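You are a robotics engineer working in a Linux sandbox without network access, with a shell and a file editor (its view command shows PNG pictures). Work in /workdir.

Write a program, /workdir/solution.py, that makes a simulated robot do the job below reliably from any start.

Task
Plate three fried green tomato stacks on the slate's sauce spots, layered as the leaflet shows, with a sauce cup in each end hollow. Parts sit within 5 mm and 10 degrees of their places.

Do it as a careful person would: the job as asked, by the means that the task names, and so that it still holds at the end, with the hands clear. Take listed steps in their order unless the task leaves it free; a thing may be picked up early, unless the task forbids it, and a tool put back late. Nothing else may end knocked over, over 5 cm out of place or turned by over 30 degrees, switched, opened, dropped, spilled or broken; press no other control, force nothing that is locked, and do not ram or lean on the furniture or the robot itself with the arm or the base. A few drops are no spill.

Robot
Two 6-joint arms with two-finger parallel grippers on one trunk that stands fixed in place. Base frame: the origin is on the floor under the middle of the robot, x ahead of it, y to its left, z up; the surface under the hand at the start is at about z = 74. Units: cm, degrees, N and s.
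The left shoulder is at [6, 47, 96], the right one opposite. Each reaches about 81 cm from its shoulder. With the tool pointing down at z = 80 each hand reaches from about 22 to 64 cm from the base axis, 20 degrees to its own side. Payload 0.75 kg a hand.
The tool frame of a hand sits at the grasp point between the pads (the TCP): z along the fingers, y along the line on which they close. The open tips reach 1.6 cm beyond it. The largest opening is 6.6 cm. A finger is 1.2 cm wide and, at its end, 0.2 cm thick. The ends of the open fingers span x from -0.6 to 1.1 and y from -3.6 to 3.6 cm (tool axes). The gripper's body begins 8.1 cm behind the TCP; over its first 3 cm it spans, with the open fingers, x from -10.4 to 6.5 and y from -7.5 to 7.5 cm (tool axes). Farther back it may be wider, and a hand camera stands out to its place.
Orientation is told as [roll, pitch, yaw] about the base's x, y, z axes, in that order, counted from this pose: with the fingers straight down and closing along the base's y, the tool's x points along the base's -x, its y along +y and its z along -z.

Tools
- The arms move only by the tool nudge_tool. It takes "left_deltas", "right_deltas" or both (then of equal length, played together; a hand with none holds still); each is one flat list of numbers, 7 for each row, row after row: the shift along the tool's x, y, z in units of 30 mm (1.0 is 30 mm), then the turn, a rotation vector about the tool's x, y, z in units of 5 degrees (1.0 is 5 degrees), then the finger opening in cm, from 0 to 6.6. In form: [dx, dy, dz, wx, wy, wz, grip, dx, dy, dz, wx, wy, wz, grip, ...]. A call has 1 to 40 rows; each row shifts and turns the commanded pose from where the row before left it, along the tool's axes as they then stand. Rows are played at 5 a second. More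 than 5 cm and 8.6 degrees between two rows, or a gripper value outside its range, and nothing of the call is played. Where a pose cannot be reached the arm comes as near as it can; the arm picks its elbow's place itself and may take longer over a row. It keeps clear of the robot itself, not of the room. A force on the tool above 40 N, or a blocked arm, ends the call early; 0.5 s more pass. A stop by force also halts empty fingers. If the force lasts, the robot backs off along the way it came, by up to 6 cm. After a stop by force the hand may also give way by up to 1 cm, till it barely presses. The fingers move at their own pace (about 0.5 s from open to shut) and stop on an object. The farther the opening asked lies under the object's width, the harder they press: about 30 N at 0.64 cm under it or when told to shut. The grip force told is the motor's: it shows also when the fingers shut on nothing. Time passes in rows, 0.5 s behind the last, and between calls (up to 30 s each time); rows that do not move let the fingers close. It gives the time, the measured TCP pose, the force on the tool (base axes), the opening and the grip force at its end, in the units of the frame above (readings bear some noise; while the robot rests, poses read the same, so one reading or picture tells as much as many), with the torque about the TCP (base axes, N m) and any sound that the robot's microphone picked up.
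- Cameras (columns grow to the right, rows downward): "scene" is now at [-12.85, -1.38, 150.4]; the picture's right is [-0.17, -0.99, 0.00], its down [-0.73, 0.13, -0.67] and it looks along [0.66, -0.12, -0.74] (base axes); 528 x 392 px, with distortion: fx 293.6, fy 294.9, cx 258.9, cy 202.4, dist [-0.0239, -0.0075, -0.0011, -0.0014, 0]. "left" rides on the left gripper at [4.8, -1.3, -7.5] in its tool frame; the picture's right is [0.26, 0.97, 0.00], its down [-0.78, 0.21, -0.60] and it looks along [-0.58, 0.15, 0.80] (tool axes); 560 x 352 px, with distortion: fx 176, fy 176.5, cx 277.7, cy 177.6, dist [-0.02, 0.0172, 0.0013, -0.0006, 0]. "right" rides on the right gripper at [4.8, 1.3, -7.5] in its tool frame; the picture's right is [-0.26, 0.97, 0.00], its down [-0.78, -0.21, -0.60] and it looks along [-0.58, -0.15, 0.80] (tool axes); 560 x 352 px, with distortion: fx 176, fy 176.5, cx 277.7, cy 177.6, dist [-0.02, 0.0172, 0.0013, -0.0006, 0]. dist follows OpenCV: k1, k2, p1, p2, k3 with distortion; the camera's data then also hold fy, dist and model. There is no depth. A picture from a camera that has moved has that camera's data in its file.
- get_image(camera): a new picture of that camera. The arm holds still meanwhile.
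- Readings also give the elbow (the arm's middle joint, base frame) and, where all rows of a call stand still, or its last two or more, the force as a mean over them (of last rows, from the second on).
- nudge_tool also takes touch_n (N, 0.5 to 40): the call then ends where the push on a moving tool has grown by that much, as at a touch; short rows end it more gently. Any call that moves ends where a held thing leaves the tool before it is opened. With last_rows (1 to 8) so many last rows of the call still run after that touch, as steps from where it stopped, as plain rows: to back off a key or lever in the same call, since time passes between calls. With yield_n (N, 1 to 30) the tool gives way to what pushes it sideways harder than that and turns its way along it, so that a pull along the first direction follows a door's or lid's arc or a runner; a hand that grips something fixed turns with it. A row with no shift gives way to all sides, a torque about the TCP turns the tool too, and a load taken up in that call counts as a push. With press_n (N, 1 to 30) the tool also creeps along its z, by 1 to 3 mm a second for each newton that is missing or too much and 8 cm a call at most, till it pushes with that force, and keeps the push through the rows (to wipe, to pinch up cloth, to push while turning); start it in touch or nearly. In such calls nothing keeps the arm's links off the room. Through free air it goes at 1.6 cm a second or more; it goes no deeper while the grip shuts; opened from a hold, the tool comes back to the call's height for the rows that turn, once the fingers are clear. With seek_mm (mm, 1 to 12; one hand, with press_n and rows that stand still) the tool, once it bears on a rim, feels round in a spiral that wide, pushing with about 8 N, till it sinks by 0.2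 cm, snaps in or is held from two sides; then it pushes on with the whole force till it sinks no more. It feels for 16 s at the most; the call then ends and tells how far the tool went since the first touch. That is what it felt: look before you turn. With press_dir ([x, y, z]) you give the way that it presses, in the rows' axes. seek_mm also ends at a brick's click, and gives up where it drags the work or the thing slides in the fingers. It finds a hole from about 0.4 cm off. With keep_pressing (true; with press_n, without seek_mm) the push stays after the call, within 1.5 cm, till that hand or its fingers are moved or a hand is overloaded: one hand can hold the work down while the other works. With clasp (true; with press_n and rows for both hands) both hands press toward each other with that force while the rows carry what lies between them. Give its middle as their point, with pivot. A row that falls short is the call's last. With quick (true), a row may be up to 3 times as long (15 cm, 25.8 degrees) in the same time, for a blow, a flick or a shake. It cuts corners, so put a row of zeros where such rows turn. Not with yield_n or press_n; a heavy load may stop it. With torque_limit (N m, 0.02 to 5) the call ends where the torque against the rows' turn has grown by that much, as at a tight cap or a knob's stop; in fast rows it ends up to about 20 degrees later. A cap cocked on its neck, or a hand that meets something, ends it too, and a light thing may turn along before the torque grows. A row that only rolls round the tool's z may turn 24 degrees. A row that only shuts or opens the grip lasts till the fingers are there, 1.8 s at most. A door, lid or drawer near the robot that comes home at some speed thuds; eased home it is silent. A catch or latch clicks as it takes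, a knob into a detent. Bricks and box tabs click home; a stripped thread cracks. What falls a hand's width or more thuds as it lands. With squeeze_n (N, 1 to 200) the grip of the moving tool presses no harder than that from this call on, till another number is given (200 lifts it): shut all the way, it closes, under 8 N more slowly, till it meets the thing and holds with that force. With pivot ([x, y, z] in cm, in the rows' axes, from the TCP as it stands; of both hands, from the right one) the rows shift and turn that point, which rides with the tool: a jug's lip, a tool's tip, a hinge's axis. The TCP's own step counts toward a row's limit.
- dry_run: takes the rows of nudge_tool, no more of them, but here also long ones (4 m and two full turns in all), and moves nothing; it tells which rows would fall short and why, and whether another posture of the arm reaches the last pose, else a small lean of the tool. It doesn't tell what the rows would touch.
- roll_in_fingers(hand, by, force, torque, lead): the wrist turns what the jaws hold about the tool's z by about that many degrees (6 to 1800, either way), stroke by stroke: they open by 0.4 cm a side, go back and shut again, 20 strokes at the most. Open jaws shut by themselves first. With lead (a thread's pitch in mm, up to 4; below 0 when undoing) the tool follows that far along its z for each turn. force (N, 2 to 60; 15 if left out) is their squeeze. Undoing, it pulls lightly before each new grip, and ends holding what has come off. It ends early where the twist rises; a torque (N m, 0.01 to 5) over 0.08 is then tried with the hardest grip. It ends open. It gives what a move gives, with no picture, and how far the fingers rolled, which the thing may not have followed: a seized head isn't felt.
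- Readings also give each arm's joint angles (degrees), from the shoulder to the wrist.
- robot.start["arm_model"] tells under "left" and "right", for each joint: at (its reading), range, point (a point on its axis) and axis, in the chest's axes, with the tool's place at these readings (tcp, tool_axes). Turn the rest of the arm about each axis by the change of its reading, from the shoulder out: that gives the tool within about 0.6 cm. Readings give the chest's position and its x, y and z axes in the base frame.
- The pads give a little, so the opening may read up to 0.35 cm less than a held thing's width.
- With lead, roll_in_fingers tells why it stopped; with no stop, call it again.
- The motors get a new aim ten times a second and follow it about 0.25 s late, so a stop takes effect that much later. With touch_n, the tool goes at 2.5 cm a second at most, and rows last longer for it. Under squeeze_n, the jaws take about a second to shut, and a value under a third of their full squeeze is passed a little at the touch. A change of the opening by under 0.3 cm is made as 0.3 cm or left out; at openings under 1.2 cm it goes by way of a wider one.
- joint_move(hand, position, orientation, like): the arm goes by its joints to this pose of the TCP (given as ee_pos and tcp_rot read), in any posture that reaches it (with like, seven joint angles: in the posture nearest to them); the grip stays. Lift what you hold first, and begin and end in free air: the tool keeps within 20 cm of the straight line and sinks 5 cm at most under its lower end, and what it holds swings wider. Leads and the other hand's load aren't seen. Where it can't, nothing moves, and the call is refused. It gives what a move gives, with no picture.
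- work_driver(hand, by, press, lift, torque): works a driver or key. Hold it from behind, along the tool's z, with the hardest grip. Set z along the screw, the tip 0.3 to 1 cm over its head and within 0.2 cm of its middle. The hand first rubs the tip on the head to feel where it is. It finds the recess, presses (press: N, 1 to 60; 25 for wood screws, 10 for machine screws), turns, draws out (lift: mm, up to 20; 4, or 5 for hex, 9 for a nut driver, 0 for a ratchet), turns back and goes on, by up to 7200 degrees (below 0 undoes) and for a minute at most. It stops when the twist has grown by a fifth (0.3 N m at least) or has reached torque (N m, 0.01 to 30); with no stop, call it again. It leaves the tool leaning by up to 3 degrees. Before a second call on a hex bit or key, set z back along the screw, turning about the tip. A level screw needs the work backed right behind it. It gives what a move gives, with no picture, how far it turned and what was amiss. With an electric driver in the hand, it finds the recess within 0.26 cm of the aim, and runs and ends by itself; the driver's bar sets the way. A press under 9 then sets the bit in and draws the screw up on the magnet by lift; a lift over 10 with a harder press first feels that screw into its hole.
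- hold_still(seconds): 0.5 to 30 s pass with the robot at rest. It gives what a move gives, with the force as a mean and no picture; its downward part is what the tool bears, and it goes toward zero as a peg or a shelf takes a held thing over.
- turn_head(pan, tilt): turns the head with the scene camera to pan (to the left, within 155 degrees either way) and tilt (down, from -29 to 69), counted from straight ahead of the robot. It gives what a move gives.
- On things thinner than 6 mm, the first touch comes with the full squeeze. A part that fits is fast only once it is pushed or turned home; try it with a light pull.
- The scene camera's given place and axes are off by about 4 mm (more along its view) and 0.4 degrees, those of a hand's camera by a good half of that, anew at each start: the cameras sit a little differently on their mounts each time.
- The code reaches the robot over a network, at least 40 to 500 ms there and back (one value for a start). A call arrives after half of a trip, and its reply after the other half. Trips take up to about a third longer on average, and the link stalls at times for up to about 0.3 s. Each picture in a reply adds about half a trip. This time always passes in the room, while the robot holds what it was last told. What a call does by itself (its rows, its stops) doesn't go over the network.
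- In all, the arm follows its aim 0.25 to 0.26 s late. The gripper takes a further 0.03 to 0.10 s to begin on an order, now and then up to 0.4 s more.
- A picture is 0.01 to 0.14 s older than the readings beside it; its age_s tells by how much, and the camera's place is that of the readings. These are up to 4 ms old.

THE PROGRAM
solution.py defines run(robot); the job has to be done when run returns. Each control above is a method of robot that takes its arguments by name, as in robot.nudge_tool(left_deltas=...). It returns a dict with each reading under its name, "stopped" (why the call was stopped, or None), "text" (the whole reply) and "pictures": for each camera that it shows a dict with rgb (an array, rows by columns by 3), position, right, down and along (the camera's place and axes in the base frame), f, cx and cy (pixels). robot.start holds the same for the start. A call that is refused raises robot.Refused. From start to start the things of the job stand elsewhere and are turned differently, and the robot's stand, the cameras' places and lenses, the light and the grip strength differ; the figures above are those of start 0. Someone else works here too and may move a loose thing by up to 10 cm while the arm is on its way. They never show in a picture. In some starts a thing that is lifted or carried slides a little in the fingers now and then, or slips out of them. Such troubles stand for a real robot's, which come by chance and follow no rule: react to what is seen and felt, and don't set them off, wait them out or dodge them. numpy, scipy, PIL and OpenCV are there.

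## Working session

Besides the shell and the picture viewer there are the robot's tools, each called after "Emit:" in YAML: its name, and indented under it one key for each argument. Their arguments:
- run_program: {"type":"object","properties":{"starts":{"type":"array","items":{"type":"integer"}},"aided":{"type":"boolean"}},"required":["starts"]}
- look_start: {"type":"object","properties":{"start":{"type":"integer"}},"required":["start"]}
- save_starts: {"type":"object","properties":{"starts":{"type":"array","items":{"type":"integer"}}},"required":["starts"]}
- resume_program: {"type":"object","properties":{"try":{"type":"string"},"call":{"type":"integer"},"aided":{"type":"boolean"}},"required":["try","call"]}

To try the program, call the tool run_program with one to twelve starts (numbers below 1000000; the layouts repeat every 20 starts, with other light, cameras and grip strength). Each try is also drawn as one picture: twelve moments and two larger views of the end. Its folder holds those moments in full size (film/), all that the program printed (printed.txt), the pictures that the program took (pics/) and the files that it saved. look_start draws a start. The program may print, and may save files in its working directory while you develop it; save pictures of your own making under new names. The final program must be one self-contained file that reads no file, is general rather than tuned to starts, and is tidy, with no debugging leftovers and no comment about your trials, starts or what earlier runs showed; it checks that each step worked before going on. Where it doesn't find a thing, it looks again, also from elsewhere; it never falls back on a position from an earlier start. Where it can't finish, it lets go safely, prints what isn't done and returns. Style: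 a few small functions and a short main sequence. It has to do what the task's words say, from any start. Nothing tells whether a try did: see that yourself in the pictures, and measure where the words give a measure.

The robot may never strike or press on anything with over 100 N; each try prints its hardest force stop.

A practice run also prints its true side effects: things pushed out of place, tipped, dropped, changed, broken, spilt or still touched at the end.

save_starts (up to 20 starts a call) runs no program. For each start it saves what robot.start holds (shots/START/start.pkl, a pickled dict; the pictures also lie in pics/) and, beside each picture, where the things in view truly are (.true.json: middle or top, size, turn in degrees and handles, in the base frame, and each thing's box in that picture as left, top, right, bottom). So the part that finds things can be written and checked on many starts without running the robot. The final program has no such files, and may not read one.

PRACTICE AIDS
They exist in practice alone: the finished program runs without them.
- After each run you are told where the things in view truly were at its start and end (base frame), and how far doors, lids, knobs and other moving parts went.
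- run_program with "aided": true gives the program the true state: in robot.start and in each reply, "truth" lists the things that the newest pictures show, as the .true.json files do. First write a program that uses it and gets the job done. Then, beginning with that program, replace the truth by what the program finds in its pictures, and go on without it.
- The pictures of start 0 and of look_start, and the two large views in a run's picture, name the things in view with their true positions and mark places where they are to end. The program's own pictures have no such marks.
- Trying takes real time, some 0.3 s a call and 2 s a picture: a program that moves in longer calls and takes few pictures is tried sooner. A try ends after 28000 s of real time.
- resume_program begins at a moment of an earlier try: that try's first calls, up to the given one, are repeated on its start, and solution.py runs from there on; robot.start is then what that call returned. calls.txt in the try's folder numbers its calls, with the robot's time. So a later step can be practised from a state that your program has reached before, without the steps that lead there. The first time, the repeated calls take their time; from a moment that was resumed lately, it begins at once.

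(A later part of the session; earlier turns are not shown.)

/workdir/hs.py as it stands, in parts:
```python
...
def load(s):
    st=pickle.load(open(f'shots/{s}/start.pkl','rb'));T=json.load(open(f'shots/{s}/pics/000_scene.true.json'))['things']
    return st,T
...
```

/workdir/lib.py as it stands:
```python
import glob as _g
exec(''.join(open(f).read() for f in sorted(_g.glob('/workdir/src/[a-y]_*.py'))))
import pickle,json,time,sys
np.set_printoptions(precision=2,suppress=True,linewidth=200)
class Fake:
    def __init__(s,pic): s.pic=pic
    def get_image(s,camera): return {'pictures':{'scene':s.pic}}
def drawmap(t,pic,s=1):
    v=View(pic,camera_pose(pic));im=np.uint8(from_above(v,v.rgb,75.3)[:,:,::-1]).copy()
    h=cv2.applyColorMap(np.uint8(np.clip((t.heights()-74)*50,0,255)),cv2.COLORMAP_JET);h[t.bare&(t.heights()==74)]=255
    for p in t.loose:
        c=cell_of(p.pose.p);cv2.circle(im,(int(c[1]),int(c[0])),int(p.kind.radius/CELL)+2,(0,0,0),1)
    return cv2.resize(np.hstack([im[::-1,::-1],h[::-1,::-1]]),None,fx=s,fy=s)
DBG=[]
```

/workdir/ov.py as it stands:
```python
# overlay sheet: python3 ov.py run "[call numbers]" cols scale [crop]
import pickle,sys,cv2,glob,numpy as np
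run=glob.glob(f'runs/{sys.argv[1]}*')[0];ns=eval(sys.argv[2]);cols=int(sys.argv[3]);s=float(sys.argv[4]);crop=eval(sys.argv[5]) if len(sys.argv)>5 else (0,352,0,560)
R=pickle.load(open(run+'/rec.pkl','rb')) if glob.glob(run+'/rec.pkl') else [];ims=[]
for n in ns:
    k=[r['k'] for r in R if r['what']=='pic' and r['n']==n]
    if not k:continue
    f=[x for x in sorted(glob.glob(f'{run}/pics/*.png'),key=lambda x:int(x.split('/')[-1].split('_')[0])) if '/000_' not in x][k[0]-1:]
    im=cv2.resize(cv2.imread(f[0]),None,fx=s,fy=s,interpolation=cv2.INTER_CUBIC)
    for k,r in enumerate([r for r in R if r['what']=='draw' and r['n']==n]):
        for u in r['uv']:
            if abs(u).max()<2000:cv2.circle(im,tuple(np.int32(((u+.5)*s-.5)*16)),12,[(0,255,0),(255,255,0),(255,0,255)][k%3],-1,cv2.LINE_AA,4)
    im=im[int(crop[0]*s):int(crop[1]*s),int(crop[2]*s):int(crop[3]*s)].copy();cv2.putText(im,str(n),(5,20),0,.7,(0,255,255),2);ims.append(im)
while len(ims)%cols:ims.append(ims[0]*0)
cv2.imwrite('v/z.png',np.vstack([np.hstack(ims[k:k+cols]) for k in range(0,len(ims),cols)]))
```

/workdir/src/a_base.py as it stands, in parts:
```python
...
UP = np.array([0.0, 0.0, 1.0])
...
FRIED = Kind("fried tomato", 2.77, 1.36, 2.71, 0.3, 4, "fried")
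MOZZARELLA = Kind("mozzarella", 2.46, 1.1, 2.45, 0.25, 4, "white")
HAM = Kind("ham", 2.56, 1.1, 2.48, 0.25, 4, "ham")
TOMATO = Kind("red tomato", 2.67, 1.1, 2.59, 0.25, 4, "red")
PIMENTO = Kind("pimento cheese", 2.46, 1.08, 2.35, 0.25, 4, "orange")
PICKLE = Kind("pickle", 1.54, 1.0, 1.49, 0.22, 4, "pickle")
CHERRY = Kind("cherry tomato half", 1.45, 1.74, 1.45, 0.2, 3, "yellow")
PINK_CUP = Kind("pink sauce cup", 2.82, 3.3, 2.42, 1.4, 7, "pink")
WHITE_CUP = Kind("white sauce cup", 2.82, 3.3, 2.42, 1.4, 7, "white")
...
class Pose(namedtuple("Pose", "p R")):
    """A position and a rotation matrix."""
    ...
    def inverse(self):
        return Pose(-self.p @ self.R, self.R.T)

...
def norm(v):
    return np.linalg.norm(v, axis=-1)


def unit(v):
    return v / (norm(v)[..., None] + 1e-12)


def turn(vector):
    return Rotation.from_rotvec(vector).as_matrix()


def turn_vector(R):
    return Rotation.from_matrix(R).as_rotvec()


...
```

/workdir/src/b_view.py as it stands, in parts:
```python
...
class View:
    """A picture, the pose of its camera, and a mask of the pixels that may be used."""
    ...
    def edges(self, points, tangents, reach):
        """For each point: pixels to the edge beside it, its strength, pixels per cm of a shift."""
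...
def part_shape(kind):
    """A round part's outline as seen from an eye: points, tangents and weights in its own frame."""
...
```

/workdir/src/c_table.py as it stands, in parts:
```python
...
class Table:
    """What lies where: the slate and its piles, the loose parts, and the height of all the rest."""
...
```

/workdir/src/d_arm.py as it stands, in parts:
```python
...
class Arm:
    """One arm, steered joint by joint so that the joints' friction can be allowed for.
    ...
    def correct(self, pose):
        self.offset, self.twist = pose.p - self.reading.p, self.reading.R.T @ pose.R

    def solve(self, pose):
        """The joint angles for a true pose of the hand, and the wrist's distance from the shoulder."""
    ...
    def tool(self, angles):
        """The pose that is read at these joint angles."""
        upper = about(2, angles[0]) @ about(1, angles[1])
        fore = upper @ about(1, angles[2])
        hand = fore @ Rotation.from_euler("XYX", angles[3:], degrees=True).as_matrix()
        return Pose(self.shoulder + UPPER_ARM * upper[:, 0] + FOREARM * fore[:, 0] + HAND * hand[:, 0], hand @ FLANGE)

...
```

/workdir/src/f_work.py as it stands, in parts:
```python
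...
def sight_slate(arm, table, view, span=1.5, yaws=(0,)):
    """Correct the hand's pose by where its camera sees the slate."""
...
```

View /workdir/v/z1.png

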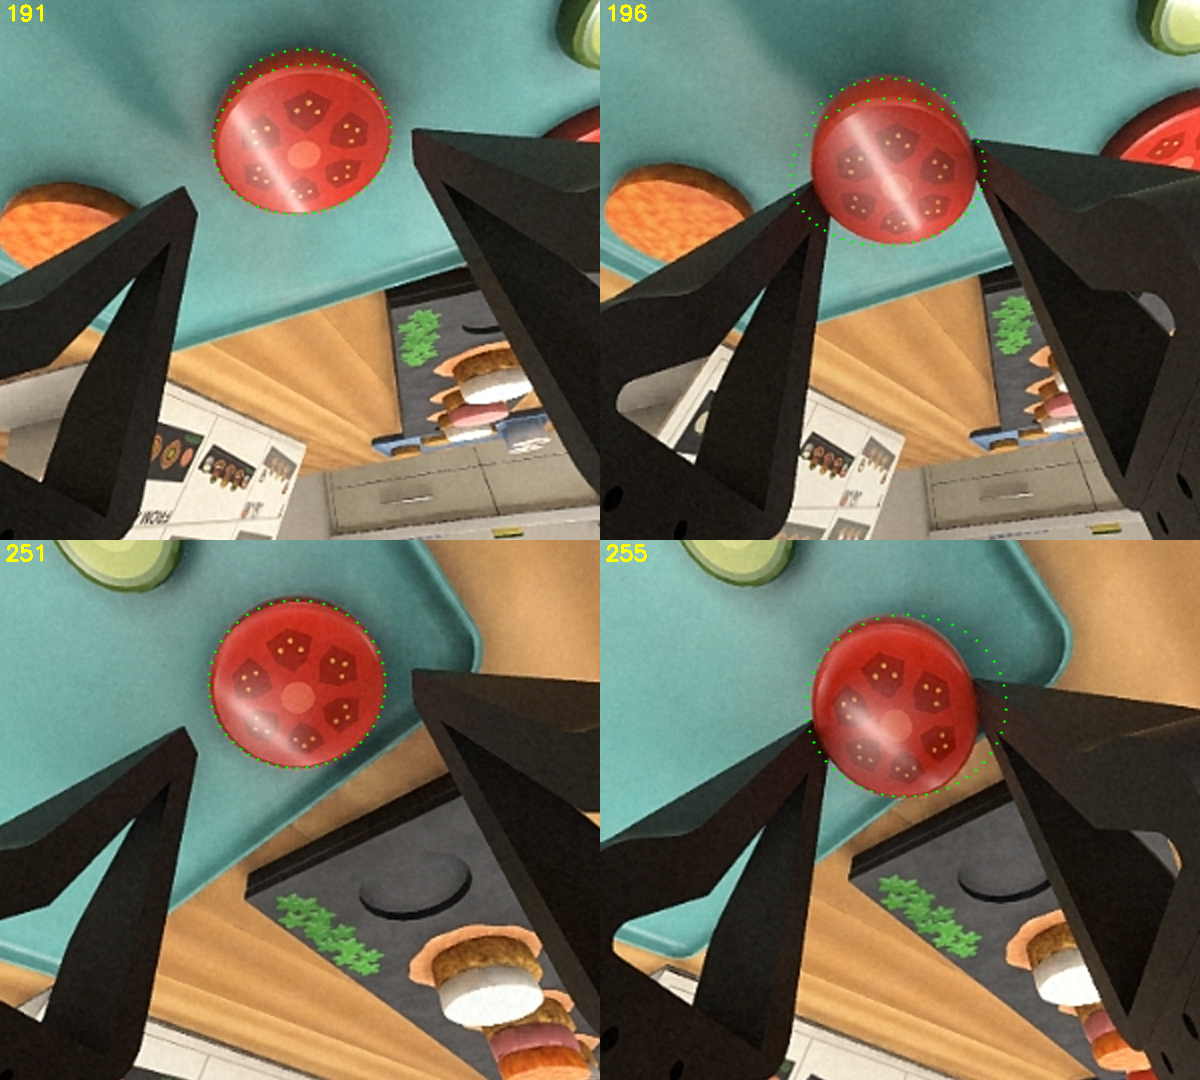

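View /workdir/v/z2.png

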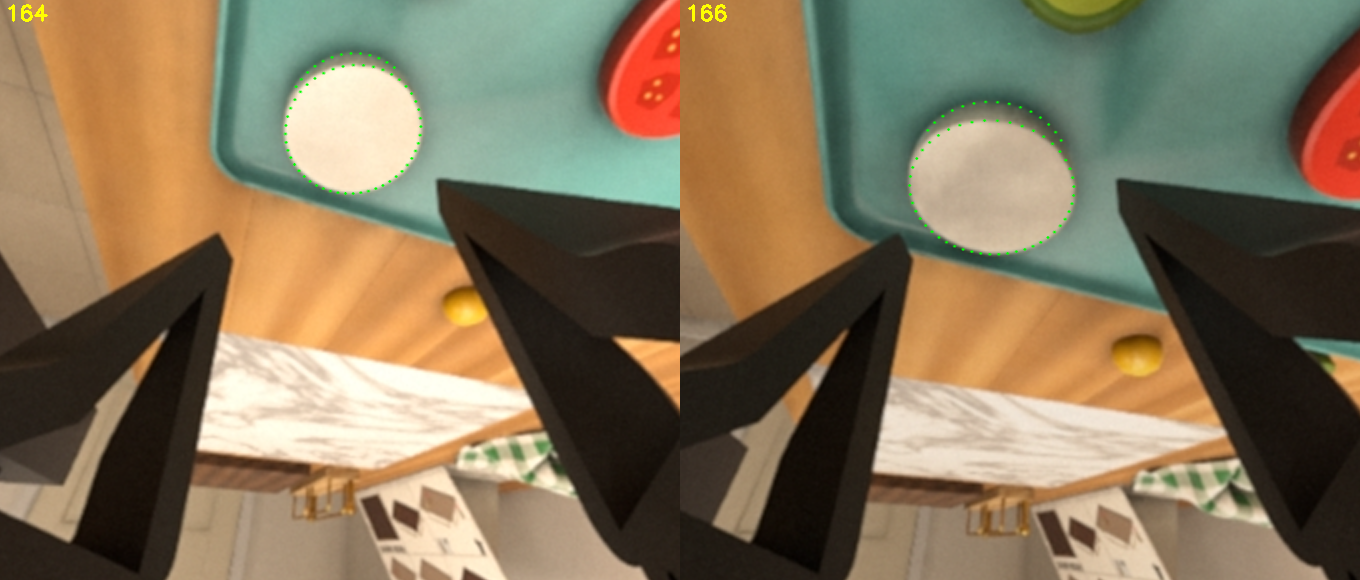

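```bash
cd /workdir && cat > rec.py <<'E'
from lib import *
import glob
KINDS={k.name:k for k in (FRIED,MOZZARELLA,HAM,TOMATO,PIMENTO,PICKLE,CHERRY,PINK_CUP,WHITE_CUP)}
class Run:
    def __init__(s,d):
        s.d=d;s.R=pickle.load(open(d+'/rec.pkl','rb'))
        F=[x for x in sorted(glob.glob(f'{d}/pics/*.png'),key=lambda x:int(x.split('/')[-1].split('_')[0])) if '/000_' not in x]
        s.files={r['n']:F[r['k']-1] for r in s.R if r['what']=='pic' and r['k']<=len(F)}
        s.log=open(d+'/dev.txt').read().split('\n')
    def view(s,m):
        pic=dict(m['pic']);pic['rgb']=cv2.imread(s.files[pic['_n']])[:,:,::-1]
        v=View(pic,Pose(*m['cam']));v.clear=np.float32(np.unpackbits(m['clear'])[:np.prod(m['shape'])].reshape(m['shape']));return v
    def arm(s,n): return s.files[n].split('_')[-1][:-4]
def runs(p): return [Run(d) for d in sorted(glob.glob(f'/workdir/runs/{p}*')) if glob.glob(d+'/rec.pkl')]
E
cat > j1.py <<'E'
from rec import *
from scipy.optimize import least_squares
for run in runs('011'):
  for name in ('left','right'):
    js=json.load(open(f'{run.d}/pics/000_{name}.json'))
    A=Arm.__new__(Arm);A.name=name;A.side=1 if name=='left' else -1;A.shoulder=np.array([6,47.*A.side,96]);A.offset=np.zeros(3);A.twist=np.eye(3)
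    told=None;out=[];last=None
    for r in run.R:
        if r['what']=='drive' and r['arm']==name: last=r
        if r['what']!='slate' or run.arm(r['view']['pic']['_n'])!=name: continue
        v=run.view(r['view']);hand=Pose(*r['hand']);A.reading=A.tool(last['q']);A.correct(hand);A.mount=hand.inverse()@v.camera
        T=Table(None);T.slate=Pose(*r['slate']);T.tops=lambda:r['tops']
        try:sight_slate(A,T,v,*r['a'])
        except Setback:continue
        true=A.pose;tw=np.degrees(turn_vector(A.twist));off=A.offset.copy();A.offset=np.zeros(3);A.twist=np.eye(3)
        out.append(np.r_[last['q'],A.solve(true)[0]-last['q'],off,tw])
    out=np.array(out);print(run.d[-10:],name);keep=[0]
    for k in range(len(out)):
        if min(abs(out[k,:6]-out[j,:6]).max() for j in keep)>12:keep.append(k)
    for o in out[keep]:print(np.round(o[:6]).astype(int),o[6:12].round(1),o[12:15].round(1),o[15:].round(1))
E
python3 j1.py
```

```text
011_start0 left
[-52 -39  58   0  63   3] [ 0.2  2.  -3.5  0.   0.3 -1.2] [ 1.  -0.9 -0. ] [-0.1 -1.2 -1.5]
[-64 -19  35   0  46   2] [ 0.4  4.2 -8.3  0.   3.5 -1. ] [ 1. -1.  0.] [-0.2 -0.6 -1.4]
[-60 -24  43   1  59   2] [ 0.4  2.5 -4.8 -0.   1.1 -1. ] [ 1.  -0.9 -0. ] [-0.1 -1.2 -1.4]
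011_start0 right
[ 46 -58  91   0  49   1] [-1.7  1.1 -1.6 -1.   1.7 -1.2] [ 1.3 -1.  -0.1] [ 1.   1.2 -0.1]
[ 59 -28  47   0  56   4] [-1.5  0.9 -1.5 -0.6  1.8 -1.3] [ 1.4 -1.  -0.3] [ 0.9  1.2 -0.2]
[ 54 -36  60   1  64   8] [-1.5  1.  -1.7 -1.2  2.  -1. ] [ 1.4 -1.1 -0.1] [ 1.3  1.2 -0.1]
011_start1 left
[-43 -51  80  -1  53   3] [-0.2 -0.8  1.4  0.4 -0.6 -1.4] [-0.4  0.3 -0. ] [-0.3  0.1 -1. ]
[-56 -26  46   0  50   0] [-0.4 -1.1  2.2  0.6 -1.1 -1.8] [-0.5  0.2 -0. ] [-0.3 -0.1 -1. ]
[-50 -27  46   0  70   6] [-0.3 -1.2  2.5  0.4 -1.4 -1.5] [-0.5  0.3 -0.1] [-0.4 -0.  -1. ]
[-42 -38  72  -1  57  15] [-0.2 -0.7  1.5  0.3 -0.8 -1.3] [-0.4  0.3 -0. ] [-0.3  0.  -0.9]
011_start1 right
[ 51 -39  57   0  64   1] [-0.2 -0.3  0.6  1.8  0.2 -0.8] [-0.5 -0.  -0. ] [-1.6  0.5  0.3]
[ 56 -27  46   0  50  -4] [-0.3 -0.3  0.7  1.7  0.1 -0.8] [-0.3 -0.2 -0.1] [-1.3  0.4  0.6]
[ 51 -39  69   0  46  -5] [-0.3 -0.2  0.4  1.9  0.4 -0.8] [-0.3 -0.1 -0.1] [-1.3  0.5  0.8]
011_start2 left
[-34 -63  99   0  45   2] [-0.7 -0.7  1.3  0.3 -3.1 -3.7] [ 0.1 -0.5  0.1] [-0.1 -2.6 -2.8]
[-54 -34  60   0  66   5] [-0.8 -0.6  1.6  0.4 -3.3 -3.9] [-0.2 -0.7 -0.2] [-0.5 -2.4 -2.9]
[-44 -44  80   0  57  18] [-0.7 -0.6  1.4  0.4 -3.2 -3.9] [-0.1 -0.6 -0.1] [-1.  -2.3 -2.9]
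[-34 -51  93   0  51  24] [-0.6 -0.6  1.5  0.2 -3.4 -3.6] [ 0.1 -0.5 -0.1] [-1.2 -2.3 -2.9]
[-44 -58 106  35  38 -93] [-1.  -0.4  1.2  1.3 -2.7 -5.1] [-0.4 -0.9 -0.1] [ 2.5 -0.2 -2.8]
[-51 -53  95  26  38 -63] [-0.9 -0.6  1.4  1.2 -3.2 -4.7] [-0.5 -0.8 -0. ] [ 2.3 -1.4 -2.7]
011_start2 right
[ 60 -35  52   0  52   0] [-2.1 -0.5  0.8  4.   1.5 -2.6] [ 0.6 -1.2 -0. ] [-2.6  1.6  1.9]
011_start9 left
[-40 -48  74   0  56   0] [ 0.4  0.7 -1.   0.6  1.6  0.8] [ 0.3  0.5 -0.1] [-0.5  1.3  0.7]
[-53 -25  46   1  43  -4] [ 0.4  1.  -1.9  0.4  2.3  0.9] [ 0.4  0.4 -0.3] [-0.5  1.5  0.8]
[-47 -23  38   1  74 -48] [ 0.3  1.3 -2.4  0.7  2.6  0.7] [ 0.3  0.5 -0.1] [-1.5  0.5  0.5]
011_start9 right
[ 47 -35  51  -1  59   2] [-1.5  0.6 -1.5  3.4  2.1 -0.6] [ 0.3 -0.5  0.1] [-2.6  1.3  2.5]
```

```bash
cd /workdir && cat > q1.py <<'E'
from rec import *
import re
ims=[]
for run in runs('011'):
    P=[r for r in run.R if r['what']=='part' and 'out' in r]
    for a,b in zip(P,P[1:]):
        if a['a']!=(0.45,0.3,2.5) or b['a']!=(0.9,0.15):continue
        kind=KINDS[a['kind']];v=run.view(a['view']);n=a['view']['pic']['_n']
        w=float([l for l in run.log if l.startswith(f'[{n} ') and 'load' in l][0].split()[-1])
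        hand=Pose(*[r for r in run.R if r['what']=='slate' and r['view']['pic']['_n']==n][0]['hand'])
        y=unit(hand.R[:,1]*[1,1,0]);B=np.c_[np.cross(y,UP),y,UP];end=Pose(*b['out']).p
        shape=part_shape(kind);x=np.array([1.03,.95,.15,0,0,0.])
        def pts(x):
            X,T,W=shape(B.T@(v.camera.p-end));X=X*[x[0],x[1],1]
            R=B@turn(np.radians([x[4],x[5],0]));return X@R.T+end+x[2]*UP+x[3]*y,T@R.T,W
        pri=np.array([.1,.1,.15,.1,2,2])**-2;x0=x.copy()
        for reach in (4,3,2,2,2,2):
            X,T,W=pts(x);miss,st,gain=v.edges(X,T,reach);J=np.array([((pts(x+1e-3*e)[0]-X)*gain).sum(1)/1e-3 for e in np.eye(6)]).T
            tr=.4*st/(1+(miss/(.35*reach))**2);x+=np.linalg.solve(J.T*tr@J+np.diag(pri),J.T@(tr*miss)-pri*(x-x0))
        print(run.d[-1],n,kind.name[:6],'lean',round(np.degrees(np.arcsin(norm(hand.R[:2,2])))),'w/2R',round(w/2/kind.radius,3),x[:2].round(3),x[2:],'sup',((abs(miss)<1.2)*st).sum().round(), (st>0).sum())
E
python3 q1.py | sort -k3,3 -k5,5n
```

```text
(no output)
```

```bash
cd /workdir && python3 - <<'E'
from rec import *
run=runs('011_start9')[0]
print([ (r['view']['pic']['_n'],r['a']) for r in run.R if r['what']=='part'][:12])
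E
sed -n 8,24p runs/011_start9/dev.txt | cut -c1-120
```

```text
[(14, (2.5, 0.45)), (16, (0.9,)), (21, (0.45, 0.3, 2.5)), (23, (0.45, 0.3, 2.5)), (25, (0.45, 0.3, 2.5)), (28, (0.45, 0.3, 2.5)), (32, (0.9, 0.15)), (34, (2.5, 0.45)), (36, (0.9,)), (41, (0.45, 0.3, 2.5)), (43, (0.45, 0.3, 2.5)), (45, (0.45, 0.3, 2.5))]
[18 40]    trim [ 0.76 -1.05  1.3 ] -> [ 0.76 -1.05  1.3 ] calls 0 True rot [-0.23 -0.11  0.02]
[19 43]    grip 0 -> 5.15 moved [0.2 0.3 0.3]
[21 45]    part fried tomato [43.51 35.07 76.59] d_mm [ 1.4   2.04 -2.88] tilt [-0.2   1.28] sup 0.73 true [43.5, 34.9] 
[21 45]    load [0.61 0.05 2.38] axis [-24.89   0.59] w 5.21
[23 51]    part fried tomato [45.82 -4.1  77.71] d_mm [-0.22 -0.1   0.07] tilt [ 1.67 -0.63] sup 0.86 true [45.5, -4.1] 
[23 51]    load [0.61 0.02 2.38] axis [-25.36   1.08] w 5.21
[23 51]    slate off [ 0.39  0.37 -0.32] d_mm [ 0.8  -0.61 -1.61] twist [-0.53  1.39  0.77] sup 0.98
[25 54]    part fried tomato [46.07 -3.97 76.1 ] d_mm [ 0.66 -0.5  -0.33] tilt [-0.45 -0.37] sup 0.8 true [45.5, -3.9] z
[25 54]    load [0.55 0.04 2.44] axis [-24.99   0.74] w 5.21
[25 54]    slate off [ 0.38  0.34 -0.31] d_mm [-0.1  -0.25  0.03] twist [-0.55  1.38  0.77] sup 0.98
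[26 56]    trim [0.57 1.37 1.46] -> [-0.33  0.47  1.68] calls 1 True rot [ 0.1  -0.04  0.45]
[27 58]    trim [-0.33  0.47  4.68] -> [-0.09  0.58  0.45] calls 1 True rot [-0.27 -0.7  -0.11]
[28 58]    part fried tomato [46.01 -4.05 75.71] d_mm [ 0.35 -0.24 -0.25] tilt [-0.87  0.32] sup 0.82 true [45.4, -3.9] 
[28 58]    load [0.53 0.05 2.48] axis [-24.78   0.7 ] w 5.21
[28 58]    slate off [ 0.38  0.32 -0.33] d_mm [-0.07 -0.18 -0.15] twist [-0.49  1.39  0.77] sup 1.0
[29 59]    grip 6.6 -> 6.6 moved [ 0.75 -1.5   0.54]
[32 62]    slate off [ 0.39  0.35 -0.34] d_mm [ 0.15  0.23 -0.07] twist [-0.55  1.39  0.76] sup 1.0
```

```bash
cd /workdir && python3 - <<'E'
s=open('rec.py').read()
s=s.replace("        s.log=open","""        for a,b in zip(s.R,s.R[1:]):
            if a['what']=='part' and 'out' in b: a['out']=b['out']
        s.log=open""")
open('rec.py','w').write(s)
E
python3 q1.py | sort -k3,3 -k5,5n
```

```text
1 95 fried  lean 0 w/2R 0.951 [1.03 0.95] [ 0.19 -0.01  0.32  0.9 ] sup 37.0 43
0 112 fried  lean 1 w/2R 0.924 [1.01 0.97] [ 0.15 -0.04 -0.89  0.57] sup 24.0 31
1 124 fried  lean 1 w/2R 0.946 [1.02 0.96] [ 0.35 -0.    0.56  1.15] sup 33.0 42
2 27 fried  lean 1 w/2R 0.946 [1.   0.94] [ 0.36 -0.04  0.71  0.62] sup 30.0 37
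2 70 fried  lean 1 w/2R 0.946 [1.01 0.95] [ 0.24 -0.04  1.21  0.15] sup 32.0 36
9 72 fried  lean 1 w/2R 0.953 [1.02 0.96] [ 0.1   0.02 -0.3   0.87] sup 37.0 44
2 48 fried  lean 2 w/2R 0.964 [0.99 0.96] [ 0.21 -0.    0.66  0.19] sup 31.0 36
9 135 fried  lean 2 w/2R 0.973 [1.02 0.98] [ 0.26 -0.01  0.85  0.89] sup 36.0 41
0 90 fried  lean 14 w/2R 0.955 [1.01 0.96] [0.05 0.01 0.49 0.48] sup 39.0 48
1 27 fried  lean 20 w/2R 0.946 [0.99 0.93] [ 0.29 -0.    0.58  0.13] sup 36.0 47
1 51 fried  lean 20 w/2R 0.951 [1.06 0.97] [ 0.25 -0.01  1.   -0.33] sup 23.0 38
1 72 fried  lean 20 w/2R 0.951 [1.01 0.95] [ 0.3   0.   -0.14  0.2 ] sup 29.0 41
9 49 fried  lean 25 w/2R 0.949 [1.01 0.95] [ 0.27 -0.01  0.35  0.05] sup 34.0 43
9 28 fried  lean 26 w/2R 0.94 [1.07 0.98] [ 0.27  0.    1.11 -0.39] sup 23.0 41
0 27 fried  lean 27 w/2R 0.935 [1.03 0.95] [0.15 0.02 0.08 0.83] sup 26.0 41
0 48 fried  lean 29 w/2R 0.924 [1.04 0.94] [ 0.15  0.02 -0.34  0.24] sup 28.0 43
0 67 fried  lean 29 w/2R 0.924 [1.06 0.95] [ 0.35  0.01  0.67 -0.52] sup 24.0 42
0 156 ham lean 3 w/2R 0.963 [1.03 0.97] [ 0.08  0.01 -0.68 -0.3 ] sup 33.0 35
1 189 ham lean 22 w/2R 0.975 [1.01 0.98] [ 0.29 -0.02 -0.61 -0.1 ] sup 38.0 49
2 155 ham lean 23 w/2R 0.973 [0.99 0.98] [0.08 0.02 0.09 0.43] sup 44.0 50
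1 164 mozzar lean 0 w/2R 0.957 [0.99 0.97] [ 0.19  0.02 -0.13 -0.4 ] sup 41.0 43
9 177 mozzar lean 1 w/2R 0.97 [1.04 0.98] [ 0.18 -0.01  1.3  -0.93] sup 37.0 44
0 180 mozzar lean 3 w/2R 0.961 [1.03 0.95] [ 0.14  0.02 -0.94 -0.12] sup 37.0 38
0 134 mozzar lean 12 w/2R 0.974 [1.07 0.99] [ 0.16 -0.03 -1.31 -1.09] sup 33.0 43
1 215 mozzar lean 13 w/2R 0.972 [0.97 0.97] [ 0.3   0.   -0.08 -0.78] sup 41.0 47
2 112 mozzar lean 24 w/2R 0.957 [1.08 0.99] [ 0.29 -0.01  0.34 -0.56] sup 27.0 45
0 240 piment lean 2 w/2R 0.961 [1.02 0.95] [ 0.05  0.03 -0.55 -0.25] sup 36.0 36
0 217 red to lean 15 w/2R 0.871 [1.1  0.89] [ 0.18  0.02 -1.84 -0.39] sup 37.0 42
```

```bash
cd /workdir && grep -h FAIL runs/011_start[19]/dev.txt | grep fried | cut -c1-150; python3 ov.py 011_start9 "[83,88,102]" 3 3 "(90,260,190,380)"; cp v/z.png v/z1.png; python3 ov.py 011_start1 "[104,106,95]" 3 3 "(70,240,190,380)"; python3 -c "
import cv2,numpy as np
cv2.imwrite('v/z.png',np.vstack([cv2.imread('v/z1.png'),cv2.imread('v/z.png')]))"
```

```text
[106 172]    part FAIL fried tomato [44.93 43.41 74.35] sup 0.15
[88 151]    part FAIL fried tomato [43.89 44.41 76.97] sup 0.58
[102 175]    part FAIL fried tomato [43.94 44.33 77.  ] sup 0.59
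[116 199]    part FAIL fried tomato [44.21 44.38 76.93] sup 0.56
```

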